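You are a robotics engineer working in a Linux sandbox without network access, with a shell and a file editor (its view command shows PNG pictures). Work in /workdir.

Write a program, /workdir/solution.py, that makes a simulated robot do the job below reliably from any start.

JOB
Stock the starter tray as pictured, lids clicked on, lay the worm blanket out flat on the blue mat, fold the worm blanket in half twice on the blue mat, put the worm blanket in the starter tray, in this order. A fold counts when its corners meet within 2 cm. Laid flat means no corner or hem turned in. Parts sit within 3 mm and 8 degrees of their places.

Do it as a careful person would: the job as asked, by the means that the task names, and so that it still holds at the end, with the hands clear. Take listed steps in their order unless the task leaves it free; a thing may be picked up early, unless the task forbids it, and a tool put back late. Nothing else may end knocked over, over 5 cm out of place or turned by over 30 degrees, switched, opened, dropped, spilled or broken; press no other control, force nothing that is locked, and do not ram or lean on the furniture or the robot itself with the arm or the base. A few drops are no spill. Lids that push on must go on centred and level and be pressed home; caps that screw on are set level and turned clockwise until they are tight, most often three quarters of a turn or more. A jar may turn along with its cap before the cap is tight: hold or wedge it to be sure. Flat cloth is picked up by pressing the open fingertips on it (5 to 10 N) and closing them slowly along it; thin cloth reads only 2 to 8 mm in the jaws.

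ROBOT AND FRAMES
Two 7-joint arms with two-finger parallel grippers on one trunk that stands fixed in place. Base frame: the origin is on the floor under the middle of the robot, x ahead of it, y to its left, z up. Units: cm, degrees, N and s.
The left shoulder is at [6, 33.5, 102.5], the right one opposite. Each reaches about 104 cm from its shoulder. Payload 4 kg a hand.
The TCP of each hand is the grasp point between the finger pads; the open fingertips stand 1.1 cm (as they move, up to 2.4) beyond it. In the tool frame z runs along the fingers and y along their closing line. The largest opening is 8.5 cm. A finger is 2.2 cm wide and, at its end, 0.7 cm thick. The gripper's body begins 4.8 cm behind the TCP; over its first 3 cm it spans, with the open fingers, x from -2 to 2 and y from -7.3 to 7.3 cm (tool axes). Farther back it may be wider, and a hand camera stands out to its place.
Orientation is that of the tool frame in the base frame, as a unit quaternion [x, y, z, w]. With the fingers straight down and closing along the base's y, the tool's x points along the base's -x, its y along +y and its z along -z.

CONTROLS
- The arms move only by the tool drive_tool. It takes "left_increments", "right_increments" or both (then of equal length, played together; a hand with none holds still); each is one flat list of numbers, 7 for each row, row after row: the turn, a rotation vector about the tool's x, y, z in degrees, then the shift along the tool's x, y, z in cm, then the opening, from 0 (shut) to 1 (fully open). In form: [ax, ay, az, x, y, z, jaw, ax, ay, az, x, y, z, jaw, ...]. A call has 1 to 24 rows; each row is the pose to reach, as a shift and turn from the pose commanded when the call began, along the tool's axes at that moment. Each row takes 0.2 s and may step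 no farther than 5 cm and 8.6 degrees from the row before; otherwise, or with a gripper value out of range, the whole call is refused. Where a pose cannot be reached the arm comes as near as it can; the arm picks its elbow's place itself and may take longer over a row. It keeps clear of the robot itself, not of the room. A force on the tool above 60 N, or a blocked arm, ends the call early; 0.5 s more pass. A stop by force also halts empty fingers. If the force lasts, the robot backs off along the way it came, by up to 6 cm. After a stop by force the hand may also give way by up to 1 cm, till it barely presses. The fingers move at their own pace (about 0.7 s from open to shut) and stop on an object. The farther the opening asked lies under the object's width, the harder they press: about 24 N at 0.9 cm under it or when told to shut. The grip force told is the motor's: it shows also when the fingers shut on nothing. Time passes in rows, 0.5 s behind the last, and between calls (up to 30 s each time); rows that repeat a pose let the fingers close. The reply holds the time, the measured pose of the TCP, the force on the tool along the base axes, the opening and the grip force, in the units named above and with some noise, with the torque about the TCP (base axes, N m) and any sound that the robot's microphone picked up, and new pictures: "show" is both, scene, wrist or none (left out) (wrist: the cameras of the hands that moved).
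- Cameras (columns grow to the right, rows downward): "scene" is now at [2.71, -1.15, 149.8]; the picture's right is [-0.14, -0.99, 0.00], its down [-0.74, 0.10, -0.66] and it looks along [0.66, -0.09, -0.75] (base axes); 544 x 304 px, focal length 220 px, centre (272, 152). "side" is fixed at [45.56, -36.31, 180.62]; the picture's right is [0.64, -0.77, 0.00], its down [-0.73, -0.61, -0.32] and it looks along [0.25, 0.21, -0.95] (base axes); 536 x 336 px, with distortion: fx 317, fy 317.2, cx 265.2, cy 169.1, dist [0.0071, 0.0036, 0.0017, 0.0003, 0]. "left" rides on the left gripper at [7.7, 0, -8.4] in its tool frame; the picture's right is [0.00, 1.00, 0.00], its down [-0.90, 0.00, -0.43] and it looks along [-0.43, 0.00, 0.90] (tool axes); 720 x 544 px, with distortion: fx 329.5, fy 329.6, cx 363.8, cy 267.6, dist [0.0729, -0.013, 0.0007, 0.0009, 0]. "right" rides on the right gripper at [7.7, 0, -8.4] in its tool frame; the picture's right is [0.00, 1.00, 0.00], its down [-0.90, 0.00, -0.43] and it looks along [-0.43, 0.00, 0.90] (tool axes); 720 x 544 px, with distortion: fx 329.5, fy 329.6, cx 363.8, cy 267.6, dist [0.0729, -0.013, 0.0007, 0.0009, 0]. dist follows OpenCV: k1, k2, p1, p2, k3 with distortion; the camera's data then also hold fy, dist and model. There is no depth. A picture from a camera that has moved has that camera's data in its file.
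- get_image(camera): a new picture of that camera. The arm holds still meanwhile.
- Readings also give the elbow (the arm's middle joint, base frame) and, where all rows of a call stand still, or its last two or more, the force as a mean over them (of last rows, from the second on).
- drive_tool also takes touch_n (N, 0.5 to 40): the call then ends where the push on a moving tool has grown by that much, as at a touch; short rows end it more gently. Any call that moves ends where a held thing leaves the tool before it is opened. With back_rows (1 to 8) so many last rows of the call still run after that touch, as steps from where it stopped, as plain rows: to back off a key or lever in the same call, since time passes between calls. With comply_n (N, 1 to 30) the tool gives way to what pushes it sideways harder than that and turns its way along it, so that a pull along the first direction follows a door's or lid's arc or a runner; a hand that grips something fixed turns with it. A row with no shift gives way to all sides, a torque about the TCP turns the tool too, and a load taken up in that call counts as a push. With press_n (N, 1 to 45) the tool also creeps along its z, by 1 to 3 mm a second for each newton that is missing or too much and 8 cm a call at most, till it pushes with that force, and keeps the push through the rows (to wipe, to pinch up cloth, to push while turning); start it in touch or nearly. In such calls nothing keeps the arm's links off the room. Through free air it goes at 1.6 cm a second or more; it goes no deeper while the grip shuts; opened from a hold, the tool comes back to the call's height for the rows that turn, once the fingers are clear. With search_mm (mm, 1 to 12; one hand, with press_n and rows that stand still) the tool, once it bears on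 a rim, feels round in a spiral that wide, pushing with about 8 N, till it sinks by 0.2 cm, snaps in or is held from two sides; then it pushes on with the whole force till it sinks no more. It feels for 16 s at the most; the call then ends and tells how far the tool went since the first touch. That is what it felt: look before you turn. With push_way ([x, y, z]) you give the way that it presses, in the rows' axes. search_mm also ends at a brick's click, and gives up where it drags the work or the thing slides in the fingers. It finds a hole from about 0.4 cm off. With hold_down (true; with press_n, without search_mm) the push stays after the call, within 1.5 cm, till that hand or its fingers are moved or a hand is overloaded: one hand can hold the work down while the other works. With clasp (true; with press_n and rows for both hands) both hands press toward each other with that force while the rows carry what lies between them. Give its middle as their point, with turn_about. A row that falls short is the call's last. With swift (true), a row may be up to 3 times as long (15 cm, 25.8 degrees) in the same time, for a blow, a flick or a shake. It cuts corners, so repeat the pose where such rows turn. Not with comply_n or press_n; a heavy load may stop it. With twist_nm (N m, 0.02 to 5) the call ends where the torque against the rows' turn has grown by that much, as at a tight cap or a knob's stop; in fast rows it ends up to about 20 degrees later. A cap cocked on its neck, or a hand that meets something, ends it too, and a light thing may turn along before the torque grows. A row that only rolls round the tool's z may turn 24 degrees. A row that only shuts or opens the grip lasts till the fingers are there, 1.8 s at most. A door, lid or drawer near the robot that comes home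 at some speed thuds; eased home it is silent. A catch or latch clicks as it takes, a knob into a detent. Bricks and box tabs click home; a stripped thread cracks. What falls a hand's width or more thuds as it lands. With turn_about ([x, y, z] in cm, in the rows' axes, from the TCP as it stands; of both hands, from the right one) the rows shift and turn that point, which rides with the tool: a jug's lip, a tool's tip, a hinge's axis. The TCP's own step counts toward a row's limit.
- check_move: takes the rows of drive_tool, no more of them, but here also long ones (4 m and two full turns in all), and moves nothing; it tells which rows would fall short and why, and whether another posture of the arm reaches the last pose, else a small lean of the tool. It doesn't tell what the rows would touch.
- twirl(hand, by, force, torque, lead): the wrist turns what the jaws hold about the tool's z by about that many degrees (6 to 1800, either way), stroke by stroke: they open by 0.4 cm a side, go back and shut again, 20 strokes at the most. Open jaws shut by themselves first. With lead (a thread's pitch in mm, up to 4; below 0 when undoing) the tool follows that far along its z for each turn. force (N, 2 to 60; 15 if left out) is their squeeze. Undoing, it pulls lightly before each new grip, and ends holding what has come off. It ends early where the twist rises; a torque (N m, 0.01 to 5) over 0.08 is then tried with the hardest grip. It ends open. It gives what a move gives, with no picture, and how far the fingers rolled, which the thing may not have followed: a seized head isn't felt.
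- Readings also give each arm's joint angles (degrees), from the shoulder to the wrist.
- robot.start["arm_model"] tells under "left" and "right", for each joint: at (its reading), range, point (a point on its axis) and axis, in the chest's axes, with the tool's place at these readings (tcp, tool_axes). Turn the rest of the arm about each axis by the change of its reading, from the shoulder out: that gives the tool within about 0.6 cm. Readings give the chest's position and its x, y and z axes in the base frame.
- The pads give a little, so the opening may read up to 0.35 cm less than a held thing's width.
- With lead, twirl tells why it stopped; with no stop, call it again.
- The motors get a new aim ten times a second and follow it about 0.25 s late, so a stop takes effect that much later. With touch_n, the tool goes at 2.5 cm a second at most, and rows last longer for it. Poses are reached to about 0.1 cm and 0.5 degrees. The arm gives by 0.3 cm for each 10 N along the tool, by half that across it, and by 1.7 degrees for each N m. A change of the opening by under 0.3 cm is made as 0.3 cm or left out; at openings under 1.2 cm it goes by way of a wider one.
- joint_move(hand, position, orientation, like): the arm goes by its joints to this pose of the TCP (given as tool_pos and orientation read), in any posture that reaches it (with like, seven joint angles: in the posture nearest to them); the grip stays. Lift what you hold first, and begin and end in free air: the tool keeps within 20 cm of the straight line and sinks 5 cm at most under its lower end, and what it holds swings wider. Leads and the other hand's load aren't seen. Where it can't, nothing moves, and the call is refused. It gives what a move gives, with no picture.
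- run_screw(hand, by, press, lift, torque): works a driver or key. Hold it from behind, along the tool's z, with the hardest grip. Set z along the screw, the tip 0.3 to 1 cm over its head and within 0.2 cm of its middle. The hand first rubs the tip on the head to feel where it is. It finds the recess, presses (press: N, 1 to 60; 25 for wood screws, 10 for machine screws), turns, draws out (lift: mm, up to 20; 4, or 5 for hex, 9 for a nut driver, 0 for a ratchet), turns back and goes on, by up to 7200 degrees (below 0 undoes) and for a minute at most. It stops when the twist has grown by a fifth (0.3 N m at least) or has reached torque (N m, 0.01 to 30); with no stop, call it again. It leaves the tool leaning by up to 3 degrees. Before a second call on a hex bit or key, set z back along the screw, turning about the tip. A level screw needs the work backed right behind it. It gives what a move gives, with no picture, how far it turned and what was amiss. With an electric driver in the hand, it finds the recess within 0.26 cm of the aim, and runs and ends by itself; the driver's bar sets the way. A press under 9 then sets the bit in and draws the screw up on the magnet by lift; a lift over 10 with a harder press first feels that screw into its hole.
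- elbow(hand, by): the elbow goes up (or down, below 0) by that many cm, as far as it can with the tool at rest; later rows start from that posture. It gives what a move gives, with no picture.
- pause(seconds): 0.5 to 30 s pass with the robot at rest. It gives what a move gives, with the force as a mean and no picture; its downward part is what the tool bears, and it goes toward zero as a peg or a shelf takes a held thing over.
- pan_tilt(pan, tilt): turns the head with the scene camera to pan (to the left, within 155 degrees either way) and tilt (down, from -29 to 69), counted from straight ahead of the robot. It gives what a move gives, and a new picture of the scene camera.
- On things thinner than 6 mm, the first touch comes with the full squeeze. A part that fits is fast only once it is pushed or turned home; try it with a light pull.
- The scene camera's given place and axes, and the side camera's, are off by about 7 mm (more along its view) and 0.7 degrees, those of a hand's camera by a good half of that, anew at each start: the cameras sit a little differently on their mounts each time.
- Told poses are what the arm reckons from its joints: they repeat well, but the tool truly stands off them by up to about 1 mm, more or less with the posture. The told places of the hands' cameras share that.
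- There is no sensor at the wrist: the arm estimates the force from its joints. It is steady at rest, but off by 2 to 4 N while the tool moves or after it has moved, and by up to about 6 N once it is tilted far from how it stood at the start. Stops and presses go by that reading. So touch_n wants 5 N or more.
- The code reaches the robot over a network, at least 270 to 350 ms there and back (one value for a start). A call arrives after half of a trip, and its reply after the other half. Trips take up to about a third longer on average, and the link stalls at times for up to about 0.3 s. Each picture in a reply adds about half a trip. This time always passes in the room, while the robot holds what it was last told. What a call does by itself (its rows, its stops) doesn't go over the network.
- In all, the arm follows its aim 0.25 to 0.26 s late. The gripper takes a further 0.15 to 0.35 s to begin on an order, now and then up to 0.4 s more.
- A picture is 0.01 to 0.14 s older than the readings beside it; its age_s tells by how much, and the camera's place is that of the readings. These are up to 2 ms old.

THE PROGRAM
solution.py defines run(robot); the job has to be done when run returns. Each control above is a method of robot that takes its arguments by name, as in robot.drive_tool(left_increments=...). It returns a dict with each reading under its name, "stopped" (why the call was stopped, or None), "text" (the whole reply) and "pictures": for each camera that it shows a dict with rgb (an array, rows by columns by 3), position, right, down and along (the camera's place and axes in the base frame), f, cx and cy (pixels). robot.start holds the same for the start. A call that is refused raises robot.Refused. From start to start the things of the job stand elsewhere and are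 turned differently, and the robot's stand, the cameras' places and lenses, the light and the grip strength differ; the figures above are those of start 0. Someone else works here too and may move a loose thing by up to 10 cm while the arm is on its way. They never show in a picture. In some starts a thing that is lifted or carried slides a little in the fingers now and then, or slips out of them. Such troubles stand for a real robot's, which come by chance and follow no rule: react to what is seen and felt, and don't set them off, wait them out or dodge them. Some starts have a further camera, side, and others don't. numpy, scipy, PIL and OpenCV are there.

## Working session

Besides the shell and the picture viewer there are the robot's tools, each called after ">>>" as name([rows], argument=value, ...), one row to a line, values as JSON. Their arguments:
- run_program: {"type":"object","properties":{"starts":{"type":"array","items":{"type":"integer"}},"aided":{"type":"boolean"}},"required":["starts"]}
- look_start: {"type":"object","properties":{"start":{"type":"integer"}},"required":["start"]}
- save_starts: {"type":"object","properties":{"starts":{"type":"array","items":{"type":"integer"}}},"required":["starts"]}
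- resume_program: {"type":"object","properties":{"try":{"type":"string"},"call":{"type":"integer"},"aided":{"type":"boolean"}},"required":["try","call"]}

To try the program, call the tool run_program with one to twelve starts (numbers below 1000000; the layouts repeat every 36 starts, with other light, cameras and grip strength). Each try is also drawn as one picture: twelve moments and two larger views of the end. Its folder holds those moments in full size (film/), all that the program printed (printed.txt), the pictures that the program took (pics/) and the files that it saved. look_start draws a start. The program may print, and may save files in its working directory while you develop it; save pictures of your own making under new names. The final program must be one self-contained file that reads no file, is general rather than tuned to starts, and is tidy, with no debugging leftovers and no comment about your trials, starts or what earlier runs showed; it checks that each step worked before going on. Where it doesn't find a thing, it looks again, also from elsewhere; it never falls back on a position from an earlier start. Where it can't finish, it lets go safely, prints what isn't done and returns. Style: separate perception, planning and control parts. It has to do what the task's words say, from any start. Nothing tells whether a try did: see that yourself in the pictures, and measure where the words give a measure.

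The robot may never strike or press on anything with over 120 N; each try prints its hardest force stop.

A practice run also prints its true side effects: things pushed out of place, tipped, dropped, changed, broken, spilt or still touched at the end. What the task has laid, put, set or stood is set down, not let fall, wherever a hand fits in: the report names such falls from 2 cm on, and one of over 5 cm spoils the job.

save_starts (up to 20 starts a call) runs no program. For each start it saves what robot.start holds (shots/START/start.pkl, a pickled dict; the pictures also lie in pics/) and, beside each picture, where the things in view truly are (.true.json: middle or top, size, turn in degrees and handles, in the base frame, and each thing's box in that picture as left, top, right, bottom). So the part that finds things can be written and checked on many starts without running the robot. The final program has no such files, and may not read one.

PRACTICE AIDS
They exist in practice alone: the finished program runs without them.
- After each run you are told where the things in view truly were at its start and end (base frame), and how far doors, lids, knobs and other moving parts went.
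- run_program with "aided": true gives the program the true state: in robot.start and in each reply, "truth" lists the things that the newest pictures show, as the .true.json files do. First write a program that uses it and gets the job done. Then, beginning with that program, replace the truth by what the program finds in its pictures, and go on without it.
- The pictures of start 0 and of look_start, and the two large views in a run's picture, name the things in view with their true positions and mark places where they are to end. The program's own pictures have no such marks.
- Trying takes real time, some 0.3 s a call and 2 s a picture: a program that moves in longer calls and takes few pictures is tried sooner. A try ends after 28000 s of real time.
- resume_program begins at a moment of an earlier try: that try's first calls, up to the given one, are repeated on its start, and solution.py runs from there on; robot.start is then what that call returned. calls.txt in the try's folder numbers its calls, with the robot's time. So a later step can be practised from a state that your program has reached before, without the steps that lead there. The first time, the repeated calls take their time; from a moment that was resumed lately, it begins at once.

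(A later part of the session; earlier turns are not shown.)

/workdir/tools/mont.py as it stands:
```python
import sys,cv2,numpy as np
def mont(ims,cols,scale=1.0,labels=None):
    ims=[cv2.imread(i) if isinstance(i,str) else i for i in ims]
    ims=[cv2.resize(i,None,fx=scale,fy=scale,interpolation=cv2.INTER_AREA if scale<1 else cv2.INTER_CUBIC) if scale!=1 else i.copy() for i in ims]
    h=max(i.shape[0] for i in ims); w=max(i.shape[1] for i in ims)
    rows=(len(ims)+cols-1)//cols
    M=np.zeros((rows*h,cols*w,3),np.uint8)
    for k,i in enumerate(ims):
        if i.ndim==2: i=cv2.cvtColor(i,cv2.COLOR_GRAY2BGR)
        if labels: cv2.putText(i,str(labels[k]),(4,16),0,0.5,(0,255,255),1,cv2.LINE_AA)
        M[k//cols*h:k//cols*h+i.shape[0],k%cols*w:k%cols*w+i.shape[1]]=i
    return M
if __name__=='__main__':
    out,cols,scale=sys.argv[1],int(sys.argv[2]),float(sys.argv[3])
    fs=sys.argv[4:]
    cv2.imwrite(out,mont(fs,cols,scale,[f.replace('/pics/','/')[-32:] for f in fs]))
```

View /workdir/v/a.png

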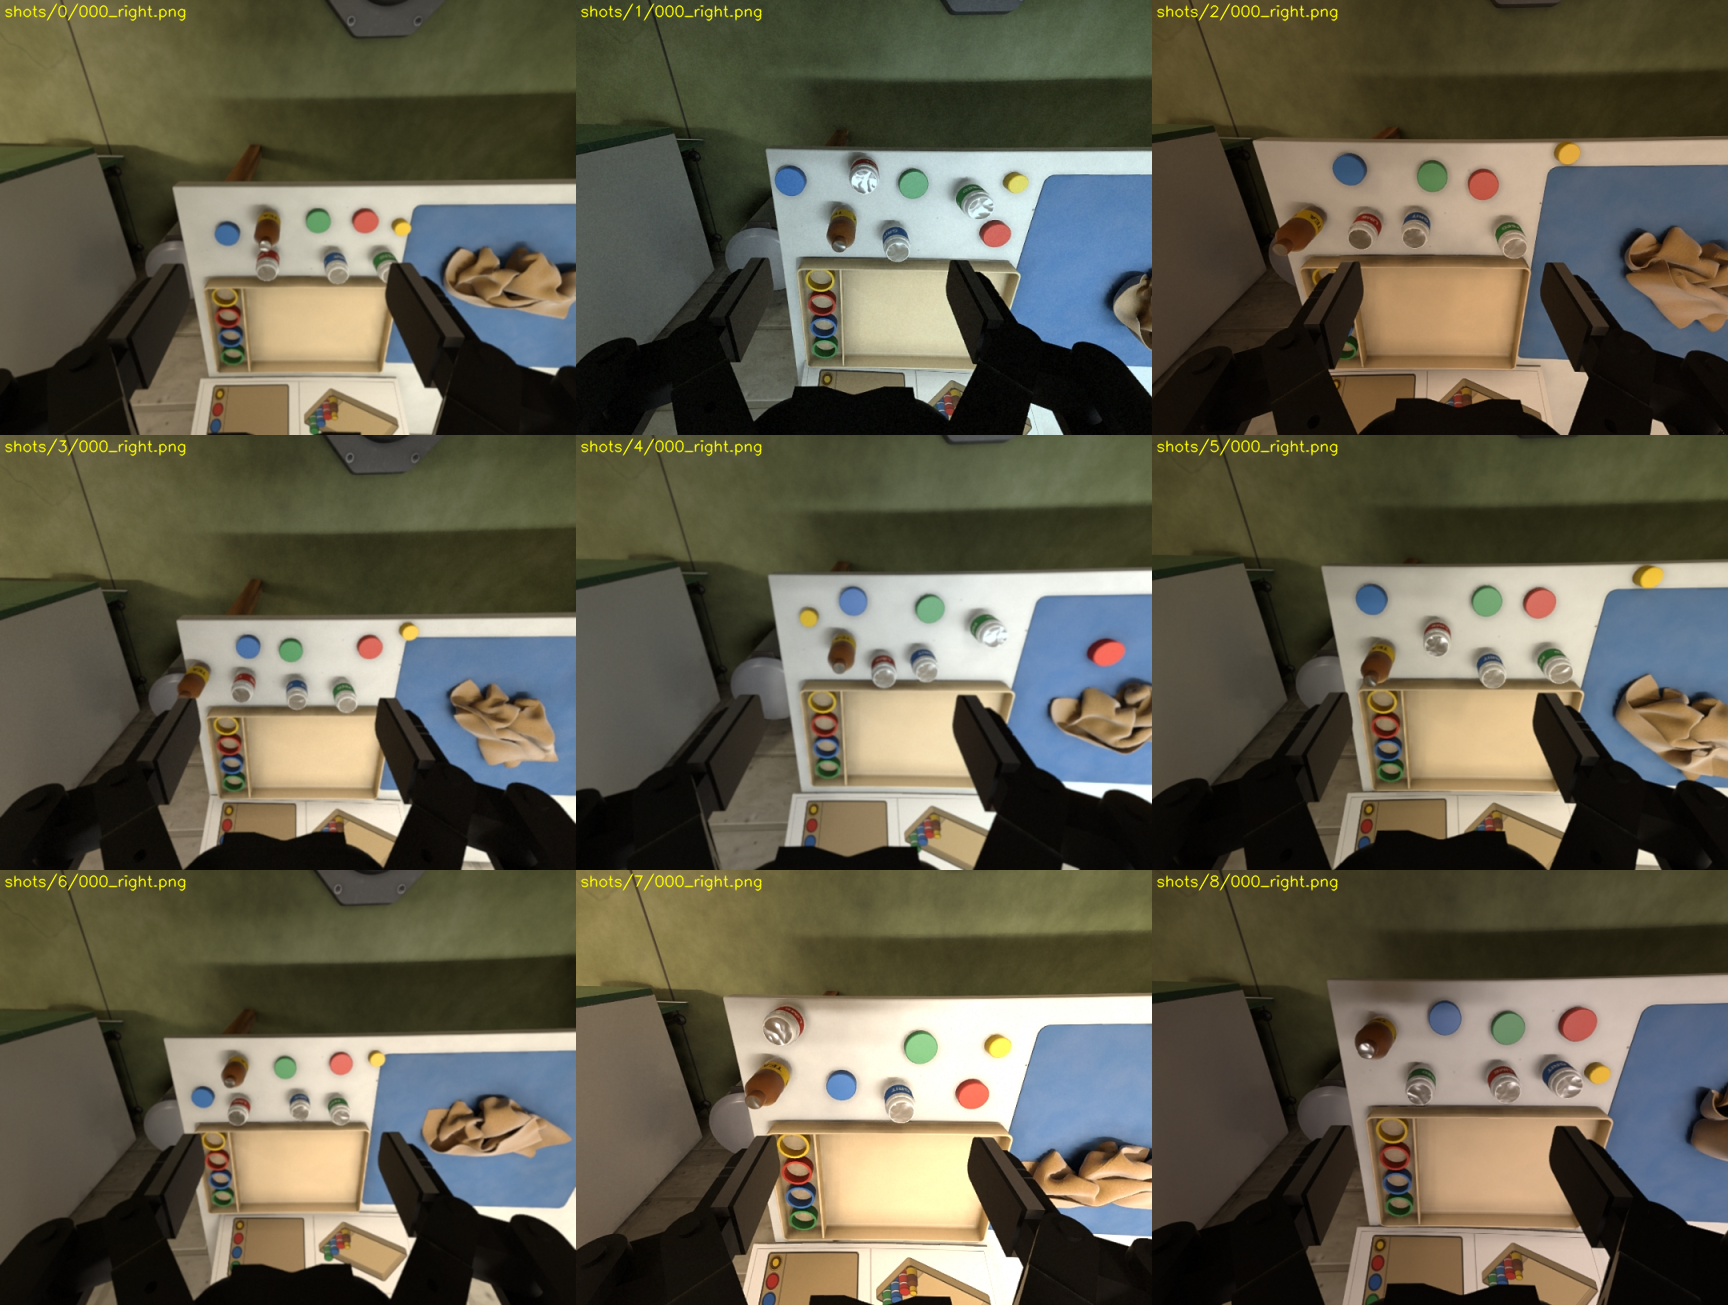

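```bash
cd /workdir; python3 tools/mont.py v/a.png 3 1 $(for i in 12 13 14 15 16 17 18 19 20 21 22 23; do echo shots/$i/pics/000_scene.png; done)
python3 - <<'E'
import json,pickle,numpy as np
np.set_printoptions(precision=1,suppress=True,linewidth=200)
for s in range(20,24):
    T={}
    d=pickle.load(open(f'shots/{s}/start.pkl','rb'))
    for c in d['pictures']:
        for t in json.load(open(f'shots/{s}/pics/000_{c}.true.json'))['things']:
            T[t['name']+('_top' if 'top' in t else '')]=t
    print(s,' | '.join(f"{k} {t.get('centre',t.get('top'))} {t.get('size','') if ('mat' in k or 'tray' in k) else ''} {t.get('yaw','') if ('mat' in k or 'tray' in k) else ''}" for k,t in T.items()))
for s in range(24):
    d=pickle.load(open(f'shots/{s}/start.pkl','rb'))
    print(s,[(c,p['f'],p['cx'],p['cy'],p.get('dist')) for c,p in d['pictures'].items() if c in('scene','right')])
E
```

```text
20 green feed jar [63.3, -19.0, 76.7]   | blue grit jar [61.0, -26.9, 76.7]   | red lime jar [62.9, -37.3, 76.7]   | worm tea bottle [53.8, -44.6, 78.2]   | green jar lid [54.6, -31.3, 74.7]   | blue jar lid [55.9, -38.0, 74.7]   | red jar lid [55.9, -20.4, 74.7]   | yellow bottle cap [56.5, -15.1, 74.8]   | worm blanket [68.8, 9.6, 76.3]   | starter tray_top [78.0, -26.3, 74.4] [25.6, 20.4] -90.0 | red bug viewer [57.5, 36.0, 76.0]  
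21 green feed jar [62.4, -17.6, 76.7]   | blue grit jar [62.4, -23.1, 76.7]   | red lime jar [55.7, -36.8, 76.7]   | worm tea bottle [60.3, -44.5, 78.2]   | green jar lid [58.8, -29.8, 74.7]   | blue jar lid [53.0, -44.1, 74.7]   | red jar lid [56.8, -22.5, 74.7]   | yellow bottle cap [55.6, -17.2, 74.8]   | worm blanket [72.7, 12.1, 76.3]   | blue mat_top [71.5, 9.5, 74.2] [43.0, 36.0] -90.0 | starter tray_top [78.0, -26.3, 74.4] [25.6, 20.4] -90.0 | starter tray [78.0, -29.5, 75.5] [33.0, 21.5, 3.0] -90.0 | red bug viewer [57.5, 36.0, 76.0]  
22 green feed jar [60.7, -18.7, 76.7]   | blue grit jar [61.4, -26.9, 76.7]   | red lime jar [62.1, -32.8, 76.7]   | worm tea bottle [61.5, -42.8, 78.2]   | green jar lid [55.1, -25.0, 74.7]   | blue jar lid [54.1, -36.7, 74.7]   | red jar lid [53.9, -43.6, 74.7]   | yellow bottle cap [54.1, -13.2, 74.8]   | worm blanket [75.5, 12.0, 76.3]   | blue mat_top [71.5, 9.5, 74.2] [43.0, 36.0] -90.0 | starter tray_top [78.0, -26.3, 74.4] [25.6, 20.4] -90.0 | red bug viewer [57.5, 36.0, 76.0]   | starter tray [78.0, -29.5, 75.5] [33.0, 21.5, 3.0] -90.0
23 green feed jar [59.6, -14.8, 76.7]   | blue grit jar [60.6, -26.7, 76.7]   | red lime jar [52.9, -43.9, 76.7]   | worm tea bottle [59.5, -44.0, 78.2]   | green jar lid [54.7, -27.5, 74.7]   | blue jar lid [59.9, -37.2, 74.7]   | red jar lid [58.1, -21.2, 74.7]   | yellow bottle cap [52.2, -19.1, 74.8]   | worm blanket [70.7, 3.4, 76.4]   | blue mat_top [71.5, 9.5, 74.2] [43.0, 36.0] -90.0 | starter tray_top [78.0, -26.3, 74.4] [25.6, 20.4] -90.0 | red bug viewer [57.5, 36.0, 76.0]   | starter tray [78.0, -29.5, 75.5] [33.0, 21.5, 3.0] -90.0 | yellow bug viewer [57.5, 44.5, 76.0]   | green t-shirt [76.2, 41.9, 76.6]  
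0 [('scene', 220.2, 272.0, 152.0, None), ('right', 329.5, 363.8, 267.6, array([ 0.1, -0. ,  0. ,  0. ,  0. ]))]
1 [('scene', 216.7, 272.0, 152.0, None), ('right', 329.5, 363.8, 267.6, array([ 0.1, -0. ,  0. ,  0. ,  0. ]))]
2 [('scene', 200.4, 272.0, 152.0, None), ('right', 329.5, 363.8, 267.6, array([ 0.1, -0. ,  0. ,  0. ,  0. ]))]
3 [('scene', 225.0, 272.0, 152.0, None), ('right', 329.5, 363.8, 267.6, array([ 0.1, -0. ,  0. ,  0. ,  0. ]))]
4 [('scene', 227.7, 272.0, 152.0, None), ('right', 329.5, 363.8, 267.6, array([ 0.1, -0. ,  0. ,  0. ,  0. ]))]
5 [('scene', 205.0, 272.0, 152.0, None), ('right', 329.5, 363.8, 267.6, array([ 0.1, -0. ,  0. ,  0. ,  0. ]))]
6 [('scene', 213.2, 272.0, 152.0, None), ('right', 329.5, 363.8, 267.6, array([ 0.1, -0. ,  0. ,  0. ,  0. ]))]
7 [('scene', 190.3, 272.0, 152.0, None), ('right', 329.5, 363.8, 267.6, array([ 0.1, -0. ,  0. ,  0. ,  0. ]))]
8 [('scene', 192.8, 272.0, 152.0, None), ('right', 329.5, 363.8, 267.6, array([ 0.1, -0. ,  0. ,  0. ,  0. ]))]
9 [('scene', 223.3, 272.0, 152.0, None), ('right', 329.5, 363.8, 267.6, array([ 0.1, -0. ,  0. ,  0. ,  0. ]))]
10 [('scene', 223.9, 272.0, 152.0, None), ('right', 329.5, 363.8, 267.6, array([ 0.1, -0. ,  0. ,  0. ,  0. ]))]
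11 [('scene', 238.8, 272.0, 152.0, None), ('right', 329.5, 363.8, 267.6, array([ 0.1, -0. ,  0. ,  0. ,  0. ]))]
12 [('scene', 189.2, 272.0, 152.0, None), ('right', 329.5, 363.8, 267.6, array([ 0.1, -0. ,  0. ,  0. ,  0. ]))]
13 [('scene', 200.0, 272.0, 152.0, None), ('right', 329.5, 363.8, 267.6, array([ 0.1, -0. ,  0. ,  0. ,  0. ]))]
14 [('scene', 244.3, 272.0, 152.0, None), ('right', 329.5, 363.8, 267.6, array([ 0.1, -0. ,  0. ,  0. ,  0. ]))]
15 [('scene', 212.6, 272.0, 152.0, None), ('right', 329.5, 363.8, 267.6, array([ 0.1, -0. ,  0. ,  0. ,  0. ]))]
16 [('scene', 223.0, 272.0, 152.0, None), ('right', 329.5, 363.8, 267.6, array([ 0.1, -0. ,  0. ,  0. ,  0. ]))]
17 [('scene', 234.6, 272.0, 152.0, None), ('right', 329.5, 363.8, 267.6, array([ 0.1, -0. ,  0. ,  0. ,  0. ]))]
18 [('scene', 182.4, 272.0, 152.0, None), ('right', 329.5, 363.8, 267.6, array([ 0.1, -0. ,  0. ,  0. ,  0. ]))]
19 [('scene', 185.3, 272.0, 152.0, None), ('right', 329.5, 363.8, 267.6, array([ 0.1, -0. ,  0. ,  0. ,  0. ]))]
20 [('scene', 205.1, 272.0, 152.0, None), ('right', 329.5, 363.8, 267.6, array([ 0.1, -0. ,  0. ,  0. ,  0. ]))]
21 [('scene', 218.5, 272.0, 152.0, None), ('right', 329.5, 363.8, 267.6, array([ 0.1, -0. ,  0. ,  0. ,  0. ]))]
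22 [('scene', 233.2, 272.0, 152.0, None), ('right', 329.5, 363.8, 267.6, array([ 0.1, -0. ,  0. ,  0. ,  0. ]))]
23 [('scene', 182.0, 272.0, 152.0, None), ('right', 329.5, 363.8, 267.6, array([ 0.1, -0. ,  0. ,  0. ,  0. ]))]
```

View /workdir/v/a.png

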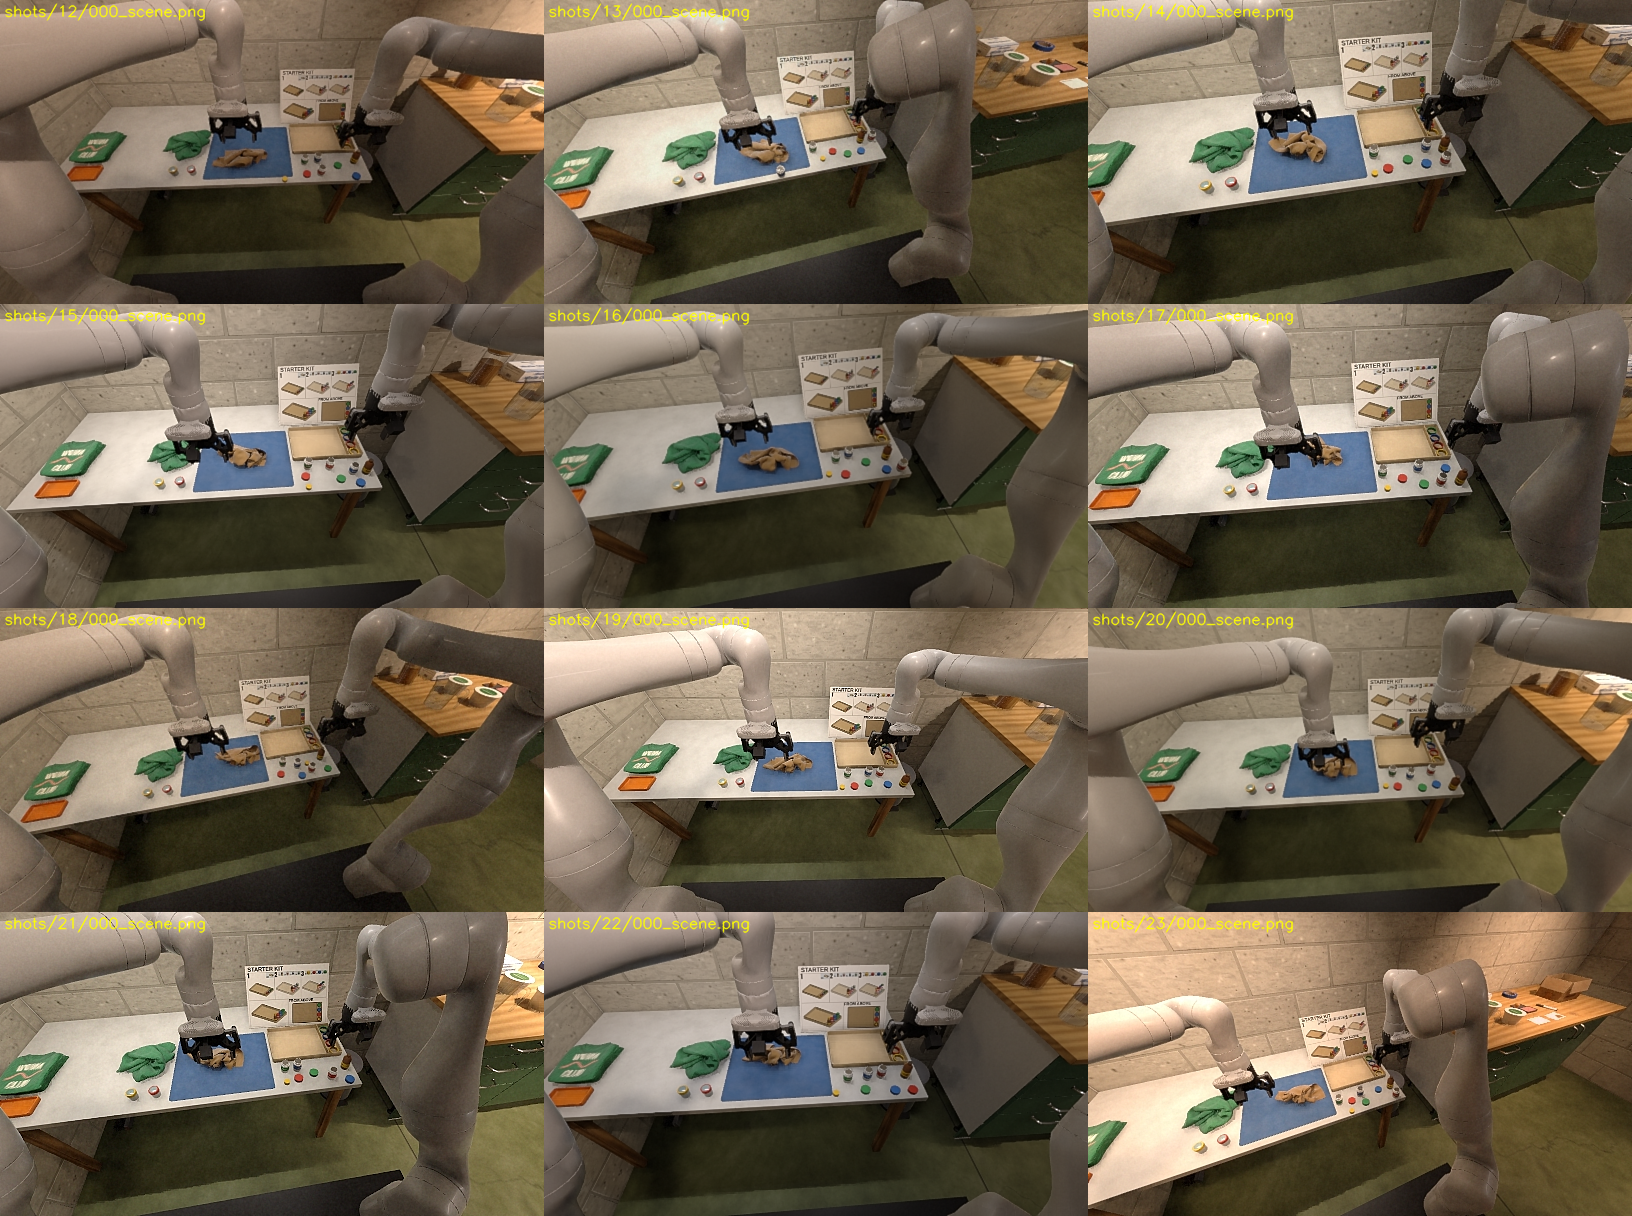

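```bash
cd /workdir; mkdir -p exp; cat > exp/lib0.py <<'E'
import numpy as np, cv2, time, pickle
from scipy.spatial.transform import Rotation as Rot
np.set_printoptions(precision=2,suppress=True,linewidth=200)
DOWN=np.diag([-1.,1.,-1.])
def orient(yaw=0,pitch=0,roll=0):
    # pitch>0: fingers lean forward (+x at yaw 0)
    return Rot.from_euler('z',yaw,degrees=True).as_matrix()@Rot.from_euler('y',-pitch,degrees=True).as_matrix()@Rot.from_euler('x',roll,degrees=True).as_matrix()@DOWN
class Rig:
    def __init__(s,robot):
        s.r=robot; s.last=robot.start
        s.jaw={h:min(1,s.last[h+'_gripper_width']/8.5) for h in('left','right')}
        s.n=0
    def pos(s,h): return np.array(s.last[h+'_tool_pos'],float)
    def rot(s,h): return Rot.from_quat(s.last[h+'_orientation']).as_matrix()
    def force(s,h): return np.array(s.last[h+'_wrist_force'],float)
    def width(s,h): return s.last[h+'_gripper_width']
    def rows(s,h,way):
        p0,R0=s.pos(h),s.rot(h); out=[]
        for p,R,j in way:
            out+=list(Rot.from_matrix(R0.T@R).as_rotvec(degrees=True))+list(R0.T@(p-p0))+[float(np.clip(j,0,1))]
        return [float(x) for x in out]
    def play(s,ways,**kw):
        n=len(next(iter(ways.values())))
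        k=0
        while k<n:
            m=min(24,n-k)
            a={h+'_increments':s.rows(h,w[k:k+m]) for h,w in ways.items()}
            s.last=s.r.drive_tool(**a,**kw)
            for h,w in ways.items(): s.jaw[h]=w[k+m-1][2]
            if s.last['stopped']:
                print('stopped:',s.last['stopped']); break
            k+=m
        return s.last
    def move(s,goals,step=4.0,turn=7.5,hold=0,nmin=1,**kw):
        # goals: {hand:[(p,R,jaw),...]}
        ways={h:[] for h in goals}; cur={h:(s.pos(h),s.rot(h),s.jaw[h]) for h in goals}
        for i in range(len(next(iter(goals.values())))):
            n=nmin; seg={}
            for h,g in goals.items():
                p,R,j=g[i]; p0,R0,j0=cur[h]
                p=p0 if p is None else np.array(p,float); R=R0 if R is None else R; j=j0 if j is None else j
                rv=Rot.from_matrix(R0.T@R).as_rotvec()
                n=max(n,int(np.ceil(np.linalg.norm(p-p0)/step)),int(np.ceil(np.degrees(np.linalg.norm(rv))/turn)))
                seg[h]=(p0,R0,j0,p,rv,j); cur[h]=(p,R,j)
            for h,(p0,R0,j0,p,rv,j) in seg.items():
                for t in np.arange(1,n+1)/n:
                    ways[h].append((p0+(p-p0)*t,R0@Rot.from_rotvec(rv*t).as_matrix(),j0+(j-j0)*t))
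        for h in ways: ways[h]+=[ways[h][-1]]*hold
        return s.play(ways,**kw)
    def go(s,h,p=None,R=None,j=None,**kw):
        return s.move({h:[(p,R,j)]},**kw)
    def look(s,c):
        r=s.r.get_image(camera=c); s.rep=r
        return r['pictures'][c]
    def st(s,h,tag=''):
        print(tag,'t',s.last['t'],h,s.pos(h),'F',s.force(h),'w',s.width(h),'g',s.last[h+'_grip_force'],'q',s.last[h+'_joint angles'], s.last.get('sound',''))
E
cat > exp/e1.py <<'E'
def run(robot):
    g=Rig(robot)
    t0=time.time()
    print([x for x in dir(robot) if not x.startswith('_')])
    g.go('right',[62,-30,108],orient(0,60),1); g.st('right'); print(g.last['text']); print(g.last.keys())
    g.look('right'); print(g.rep['text']); print(g.rep.keys())
    g.go('right',[76,-30,104],orient(0,45),1); g.st('right'); g.look('right')
    g.go('right',[76,-42.5,86],orient(0,0),1); g.st('right'); g.look('right')
    g.go('right',[76,-42.5,92],orient(0,-25),1); g.st('right'); g.look('right')
    g.go('right',[60,-30,90],orient(0,0),1); g.st('right'); g.look('right')
    g.go('right',[52,-30,84],orient(0,25),1); g.st('right'); g.look('right')
    g.go('right',[60,-30,104],orient(0,-25),1); g.st('right'); g.look('right')
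    g.go('left',[72,10,104],orient(0,-25),1); g.st('left'); g.look('left')
    print(g.rep['truth'] if 'truth' in g.rep else None)
    print(time.time()-t0)
E
cat exp/lib0.py exp/e1.py > solution.py
```

```text
(no output)
```

>>> run_program(starts=[0], aided=true)

```text
start 0: the program ran to its end; ended at 24 s after 16 calls; force stops 0; side effects: none; picture: runs/003_start0/film.png
truly, at the start (base frame, cm): green feed jar middle [62.9, -15.8, 76.7], turned -85.0 degrees; blue grit jar middle [63.0, -23.9, 76.7], turned -110.0 degrees; red lime jar middle [62.4, -34.8, 76.7], turned -53.0 degrees; worm tea bottle middle [55.7, -34.5, 78.2], turned 18.0 degrees; green jar lid middle [56.0, -26.8, 74.7], turned -94.0 degrees; blue jar lid middle [58.3, -41.3, 74.7], turned -87.0 degrees; red jar lid middle [56.0, -19.4, 74.7], turned -64.0 degrees; yellow bottle cap middle [57.1, -13.7, 74.8], turned -80.0 degrees; worm blanket middle [67.0, 6.8, 76.3], its own corners [[65.1, 10.3, 74.3], [60.9, -3.6, 75.1], [66.4, 13.2, 79.0], [67.2, 19.8, 74.3]], 23% lying open; blue mat top [71.5, 9.5, 74.2], turned -90.0 degrees; starter tray top [78.0, -26.3, 74.4], turned -90.0 degrees; red bug viewer middle [57.5, 36.0, 76.0], turned -90.0 degrees; yellow bug viewer middle [57.5, 44.5, 76.0], turned -90.0 degrees; green t-shirt middle [76.2, 41.9, 76.6], its own corners (two of the hem, then the upper outer ends) [[78.0, 41.1, 74.1], [74.6, 47.0, 74.1], [72.4, 50.6, 74.5], [82.8, 34.6, 74.1]], the middle of its top edge [76.2, 53.4, 74.1], 23% lying open; starter tray middle [78.0, -29.5, 75.5], turned -90.0 degrees
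truly, at the end (base frame, cm): green feed jar middle [62.9, -15.8, 76.7], turned -85.0 degrees; blue grit jar middle [63.0, -23.9, 76.7], turned -110.0 degrees; red lime jar middle [62.4, -34.8, 76.7], turned -53.0 degrees; worm tea bottle middle [55.7, -34.5, 78.2], turned 18.0 degrees; green jar lid middle [56.0, -26.8, 74.7], turned -94.0 degrees; blue jar lid middle [58.3, -41.3, 74.7], turned -87.0 degrees; red jar lid middle [56.0, -19.4, 74.7], turned -64.0 degrees; yellow bottle cap middle [57.1, -13.7, 74.8], turned -80.0 degrees; worm blanket middle [67.0, 6.8, 76.3], its own corners [[65.1, 10.3, 74.3], [60.9, -3.6, 75.1], [66.4, 13.2, 79.0], [67.2, 19.8, 74.3]], 23% lying open; blue mat top [71.5, 9.5, 74.2], turned -90.0 degrees; starter tray top [78.0, -26.3, 74.4], turned -90.0 degrees; starter tray middle [78.0, -29.5, 75.5], turned -90.0 degrees; red bug viewer middle [57.5, 36.0, 76.0], turned -90.0 degrees; green t-shirt middle [76.2, 41.9, 76.6], its own corners (two of the hem, then the upper outer ends) [[78.0, 41.1, 74.1], [74.6, 47.0, 74.1], [72.4, 50.6, 74.5], [82.8, 34.6, 74.1]], the middle of its top edge [76.2, 53.4, 74.1], 23% lying open; yellow bug viewer middle [57.5, 44.5, 76.0], turned -90.0 degrees
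9.46 -29.89 102.34] F [-0.1  0.6 -1.3] w 8.53 g 0.0 q [-3.9, 54.4, -27.2, 31.4, 18.1, 117.5, 168.9] 
 t 23.4 left [ 62.32  11.36 102.33] F [-0.6 -0.5  1.8] w 8.53 g 0.1 q [18.2, 60.3, -5.5, 12.9, 0.1, 118.4, 158.5] 
[{'name': 'green feed jar', 'centre': [62.9, -15.8, 76.7], 'size': [3.6, 3.6, 5.5], 'yaw': -85.0, 'tilt': 0, 'foot_top_z': [74.0, 79.5]}, {'name': 'blue grit jar', 'centre': [63.0, -23.9, 76.7], 'size': [3.6, 3.6, 5.5], 'yaw': -110.0, 'tilt': 0, 'foot_top_z': [74.0, 79.5]}, {'name': 'red lime jar', 'centre': [62.4, -34.8, 76.7], 'size': [3.6, 3.6, 5.5], 'yaw': -53.0, 'tilt': 0, 'foot_top_z': [74.0, 79.5]}, {'name': 'worm tea bottle', 'centre': [55.7, -34.5, 78.2], 'size': [3.6, 3.6, 8.5], 'yaw': 18.0, 'tilt': 0, 'foot_top_z': [74.0, 82.5]}, {'name': 'green jar lid', 'centre': [56.0, -26.8, 74.7], 'size': [3.9, 3.9, 1.4], 'yaw': -94.0, 'tilt': 0, 'foot_top_z': [74.0, 75.4]}, {'name': 'blue jar lid', 'centre': [58.3, -41.3, 74.7], 'size': [3.9, 3.9, 1.4], 'yaw': -87.0, 'tilt': 0, 'foot_top_z': [74.0, 75.4]}, {'name': 'red jar lid', 'centre': [56.0, -19.4, 74.7], 'size': [3.9, 3.9, 1.4], 'yaw': -64.0, 'tilt': 0, 'foot_top_z': [74.0, 75.4]}, {'name': 'yellow bottle cap', 'centre': [57.1, -13.7, 74.8], 'size': [2.5, 2.5, 1.6], 'yaw': -80.0, 'tilt': 0, 'foot_top_z': [74.0, 75.6]}, {'name': 'worm blanket', 'centre': [67.0, 6.8, 76.3], 'corners': [[65.2, 20.0, 75.6], [60.9, -3.6, 75.1], [68.9, -4.3, 75.3], [73.2, 15.6, 74.8]], 'top_z': 80.8, 'own_corners': [[65.1, 10.3, 74.3], [60.9, -3.6, 75.1], [66.4, 13.2, 79.0], [67.2, 19.8, 74.3]], 'lies_open': 0.23}, {'name': 'blue mat', 'top': [71.5, 9.5, 74.2], 'size': [43.0, 36.0], 'yaw': -90.0}, {'name': 'starter tray', 'top': [78.0, -26.3, 74.4], 'size': [25.6, 20.4], 'yaw': -90.0}, {'name': 'starter tray', 'centre': [78.0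, -29.5, 75.5], 'size': [33.0, 21.5, 3.0], 'yaw': -90.0, 'tilt': 0, 'foot_top_z': [74.0, 77.0]}, {'name': 'red bug viewer', 'centre': [57.5, 36.0, 76.0], 'size': [3.8, 3.8, 4.0], 'yaw': -90.0, 'tilt': 0, 'foot_top_z': [74.0, 78.0]}, {'name': 'green t-shirt', 'centre': [76.2, 41.9, 76.6], 'corners': [[79.6, 52.9, 74.8], [65.1, 45.4, 74.5], [70.0, 34.0, 77.1], [86.1, 32.8, 74.7]], 'top_z': 81.3, 'own_corners': [[78.0, 41.1, 74.1], [74.6, 47.0, 74.1], [72.4, 50.6, 74.5], [82.8, 34.6, 74.1]], 'lies_open': 0.23, 'neck': [76.2, 53.4, 74.1]}, {'name': 'yellow bug viewer', 'centre': [57.5, 44.5, 76.0], 'size': [3.8, 3.8, 4.0], 'yaw': -90.0, 'tilt': 0, 'foot_top_z': [74.0, 78.0]}]
31.87154221534729
```

```bash
cd /workdir; ls runs/003_start0 runs/003_start0/*/; cut -c1-250 runs/003_start0/printed.txt; cat runs/003_start0/calls.txt | cut -c1-200; python3 tools/mont.py v/a.png 2 1 runs/003_start0/pics/*_right.png; ls runs
```

```text
runs/003_start0:
calls.txt
film
film.png
pics
printed.txt
solution.py

runs/003_start0/film/:
00_0s.png
01_0s.png
02_6s.png
03_6s.png
04_6s.png
05_11s.png
06_11s.png
07_20s.png
08_20s.png
09_20s.png
10_24s.png
11_24s.png

runs/003_start0/pics/:
000_left.json
000_left.png
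000_right.json
000_right.png
000_scene.json
000_scene.png
000_side.json
000_side.png
002_right.json
002_right.png
005_right.json
005_right.png
007_right.json
007_right.png
010_right.json
010_right.png
012_right.json
012_right.png
014_right.json
014_right.png
017_right.json
017_right.png
019_left.json
019_left.png
['Refused', 'start']
 t 2.8 right [ 62.01 -30.06 107.95] F [ 0.7 -0.1 -1.3] w 8.53 g 0.0 q [-53.8, 26.7, -78.9, 121.7, 114.4, 35.8, 74.3] 
t: 2.8
left_tool_pos: [52.86, 12.68, 100.75]
left_orientation: [-0.001, 1.0, 0.0, 0.0]
left_wrist_force: [-0.1, -0.1, -0.1]
left_torque: [-0.04, -0.07, 0.05]
left_gripper_width: 8.53
left_grip_force: 0.2
left_joint angles: [3.3, 33.7, -36.0, 73.7, 19.4, 78.6, 141.6]
left_elbow: [28.99, 32.3, 137.7]
right_tool_pos: [62.01, -30.06, 107.95]
right_orientation: [0.0, 0.867, 0.002, 0.498]
right_wrist_force: [0.7, -0.1, -1.3]
right_torque: [0.0, 0.01, 0.04]
right_gripper_width: 8.53
right_grip_force: 0.0
right_joint angles: [-53.8, 26.7, -78.9, 121.7, 114.4, 35.8, 74.3]
right_elbow: [16.0, -48.39, 140.31]
right joints allow a turn about the tool's z of: [290.0, -170.0]
chest position: [0.02, -0.02, 102.48]
chest axes: [[1.0, 0.0, -0.0001], [0.0, 1.0, 0.0002], [0.0001, -0.0002, 1.0]]
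head pan, tilt: [-7.9, 48.4]
dict_keys(['stopped', 'text', 't', 'left_tool_pos', 'left_orientation', 'left_wrist_force', 'left_torque', 'left_gripper_width', 'left_grip_force', 'left_joint angles', 'left_elbow', 'right_tool_pos', 'right_orientation', 'right_wrist_force', 'right_
taken
dict_keys(['stopped', 'text', 'taken', 'truth', 'pictures'])
 t 5.7 right [ 75.96 -30.09 104.19] F [0.8 0.4 0.7] w 8.53 g 0.0 q [-31.3, 43.0, -63.6, 86.2, 77.3, 42.9, 122.9] 
 t 9.4 right [ 76.06 -42.35  85.98] F [ 0.1 -0.2 -0.2] w 8.53 g 0.1 q [-15.8, 76.0, -69.2, 21.6, 65.8, 95.5, 175.4] 
 t 11.1 right [ 76.05 -42.36  86.04] F [ 0.2  0.  -0.2] w 8.53 g 0.2 q [-15.3, 78.2, -82.1, 19.7, 78.5, 98.8, 175.4] 
 t 13.6 right [ 59.93 -30.03  90.02] F [ 0.7  1.2 -1. ] w 8.53 g 0.0 q [-30.3, 68.9, -89.6, 78.1, 69.5, 93.6, 131.3] 
 t 15.7 right [ 52.   -30.    84.05] F [ 2.6  1.3 -0.4] w 8.53 g 0.0 q [-43.0, 68.9, -89.4, 124.9, 98.3, 74.4, 94.0] 
 t 19.8 right [ 59.46 -29.89 102.34] F [-0.1  0.6 -1.3] w 8.53 g 0.0 q [-3.9, 54.4, -27.2, 31.4, 18.1, 117.5, 168.9] 
 t 23.4 left [ 62.32  11.36 102.33] F [-0.6 -0.5  1.8] w 8.53 g 0.1 q [18.2, 60.3, -5.5, 12.9, 0.1, 118.4, 158.5] 
[{'name': 'green feed jar', 'centre': [62.9, -15.8, 76.7], 'size': [3.6, 3.6, 5.5], 'yaw': -85.0, 'tilt': 0, 'foot_top_z': [74.0, 79.5]}, {'name': 'blue grit jar', 'centre': [63.0, -23.9, 76.7], 'size': [3.6, 3.6, 5.5], 'yaw': -110.0, 'tilt': 0, 'foo
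31.87154221534729
1 2.8 s drive_tool
2 3.1 s get_image
3 5.7 s drive_tool
4 6.0 s get_image
5 9.4 s drive_tool
6 9.7 s get_image
7 11.1 s drive_tool
8 11.3 s get_image
9 13.6 s drive_tool
10 13.9 s get_image
11 15.7 s drive_tool
12 15.9 s get_image
13 19.8 s drive_tool
14 20.1 s get_image
15 23.4 s drive_tool
16 23.7 s get_image
003_start0
```

```bash
cd /workdir; P=runs/003_start0/pics; python3 tools/mont.py v/a.png 2 1.2 $P/002_right.png $P/005_right.png $P/007_right.png $P/012_right.png;  python3 tools/mont.py v/b.png 2 1.2 $P/014_right.png $P/017_right.png $P/019_left.png $P/010_right.png
```

```text
(no output)
```

View /workdir/v/a.png

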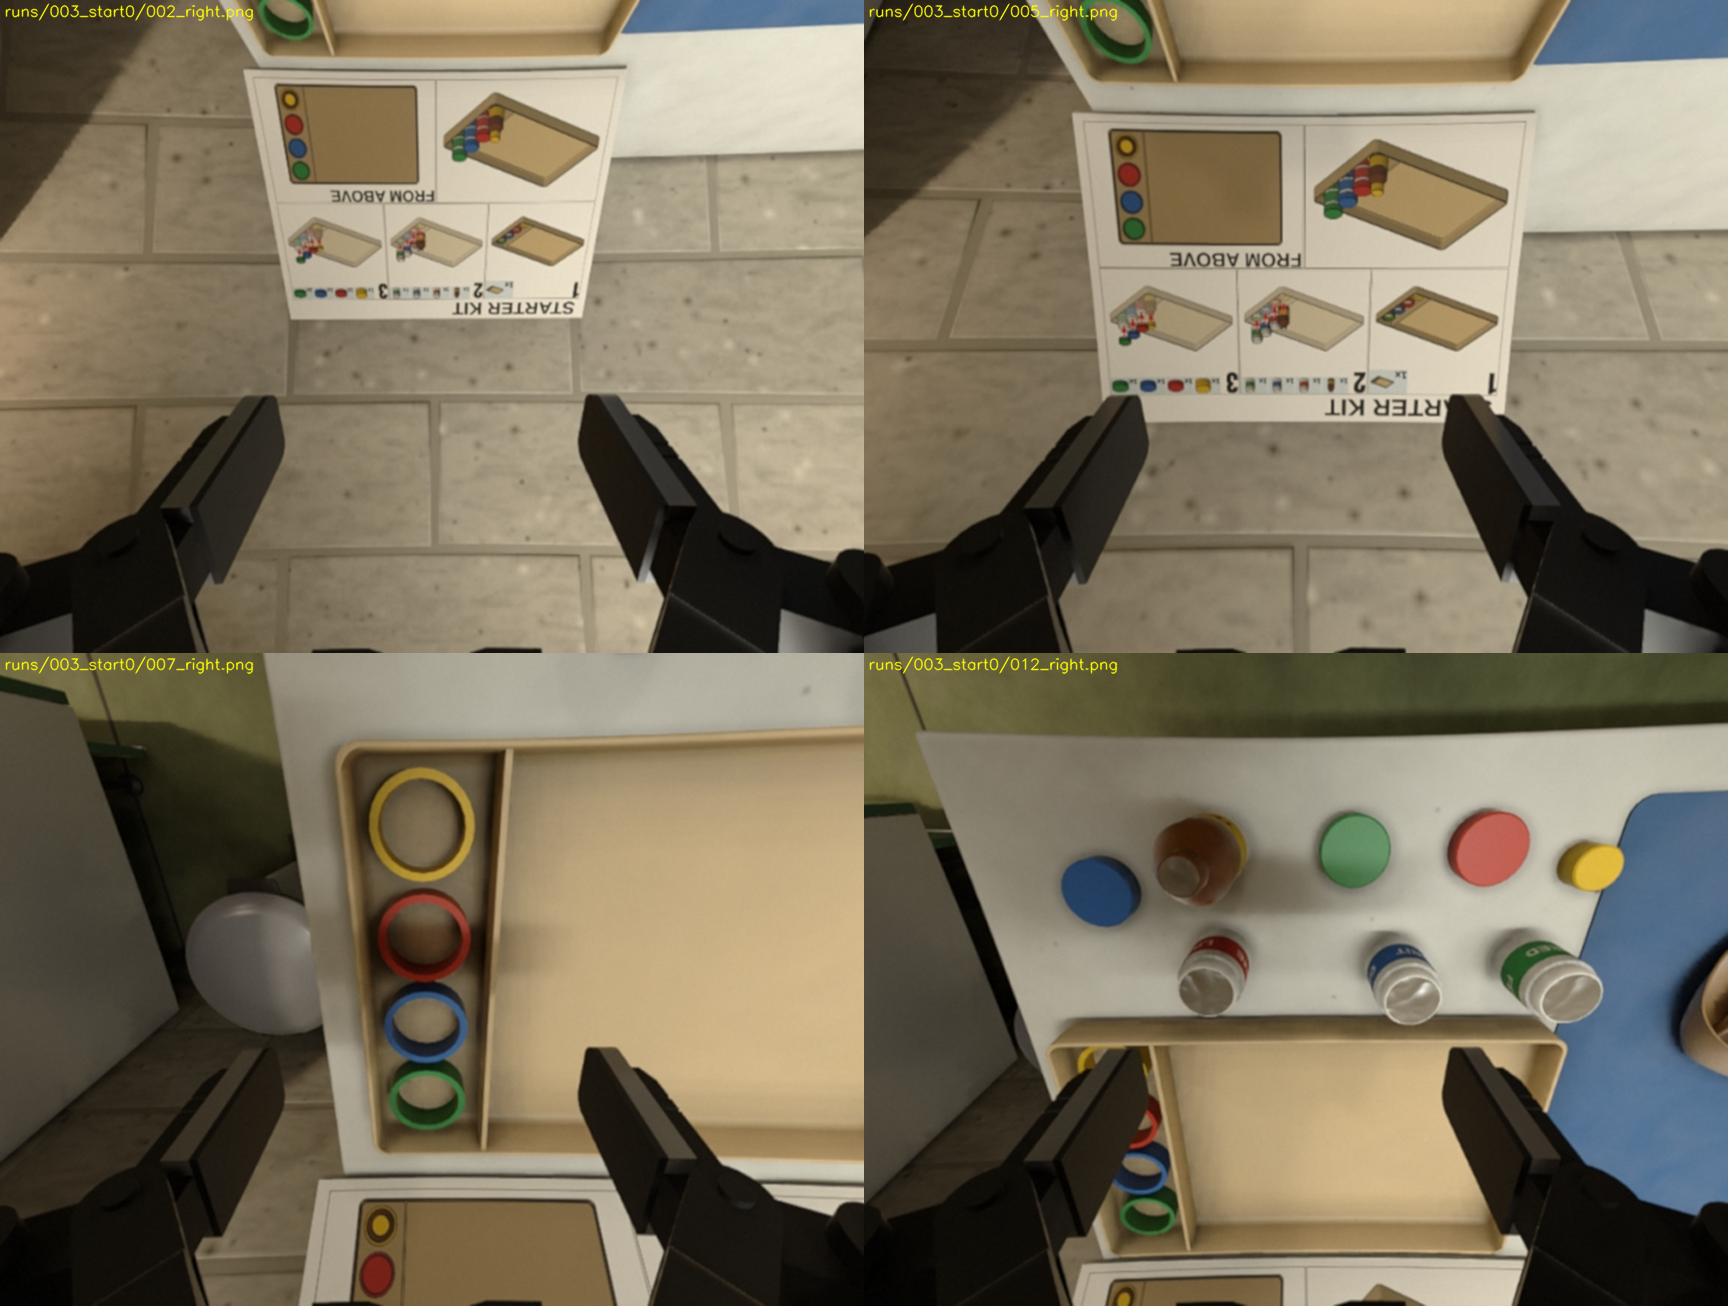

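View /workdir/v/b.png

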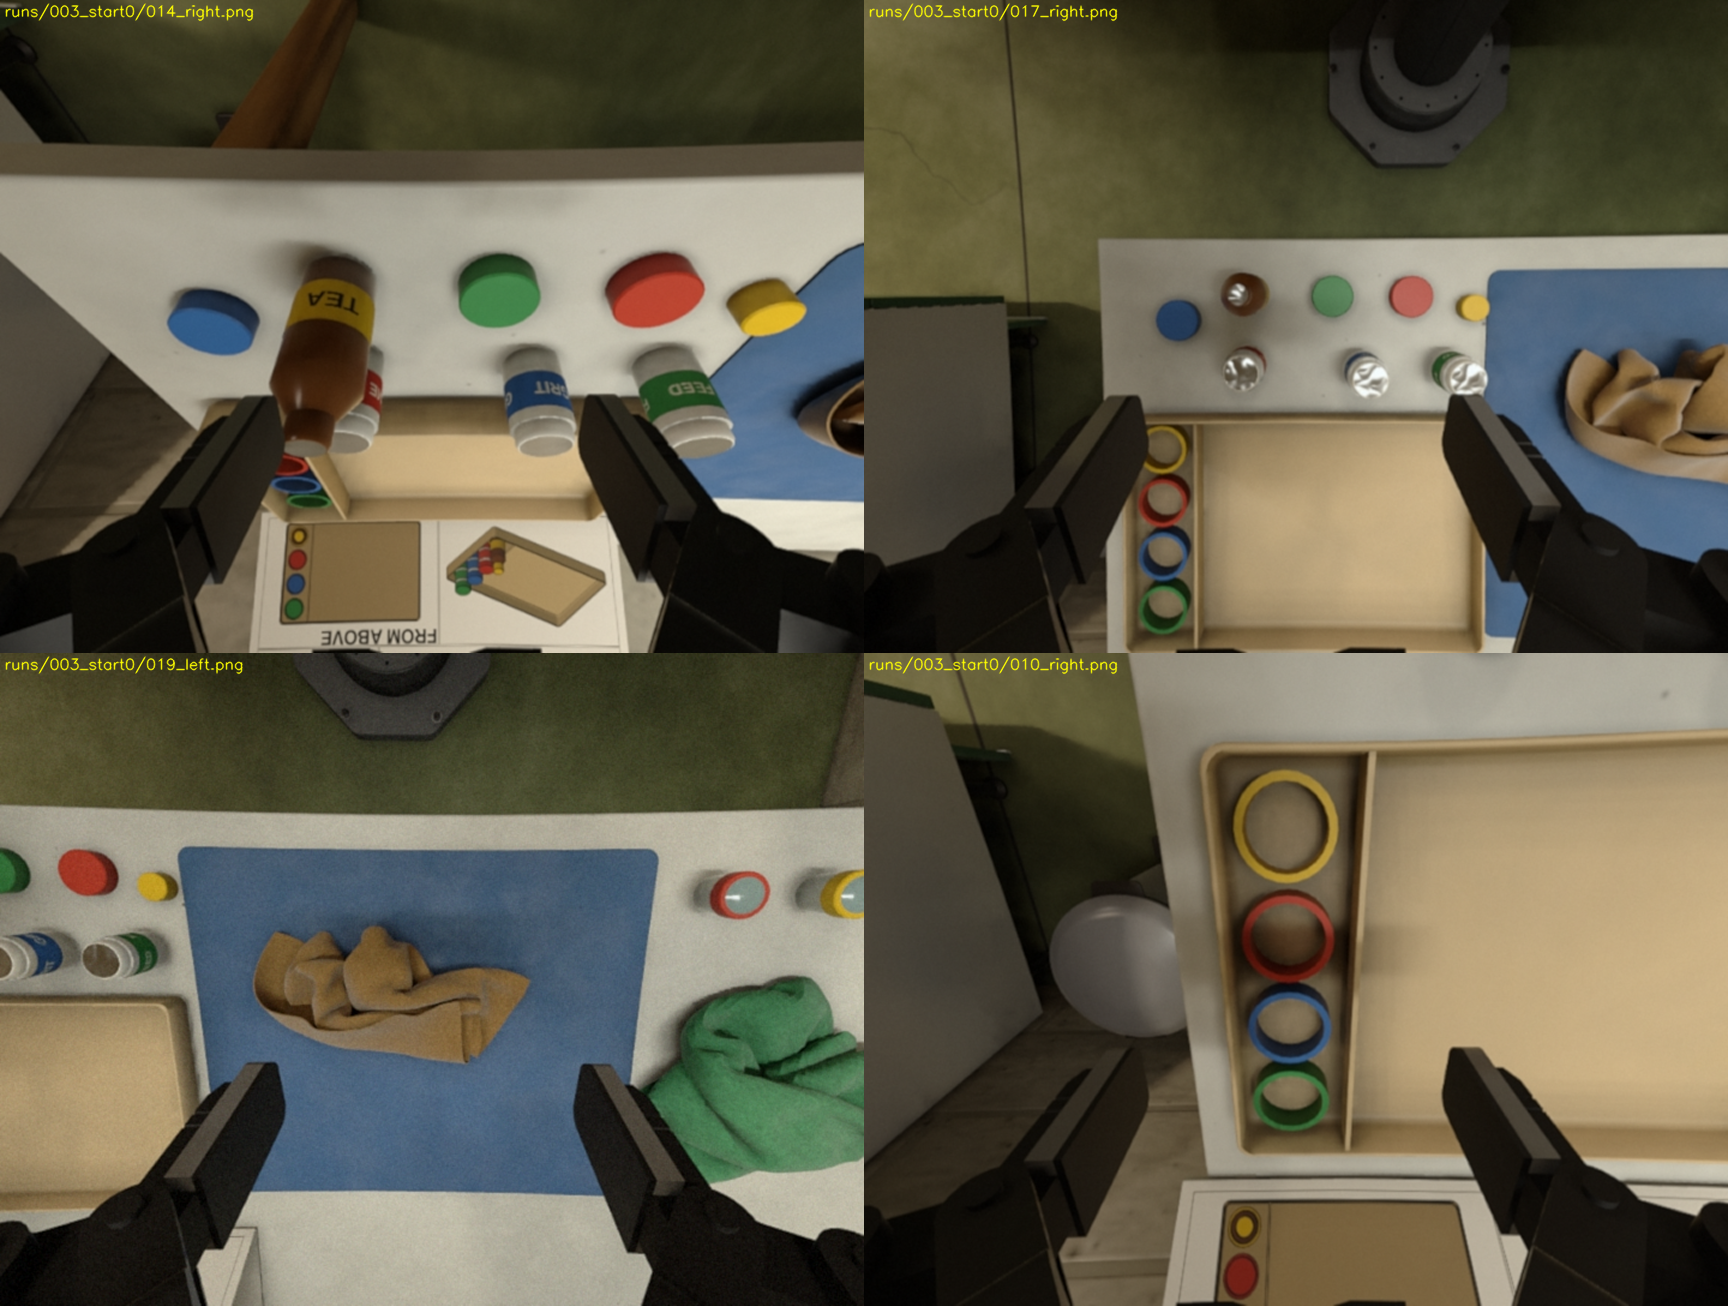

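```bash
cd /workdir; python3 - <<'E'
import cv2
im=cv2.imread('runs/003_start0/pics/005_right.png')[85:360,165:570][::-1,::-1]
cv2.imwrite('v/a.png',cv2.resize(im,None,fx=4,fy=4,interpolation=cv2.INTER_CUBIC))
E
```

```text
(no output)
```

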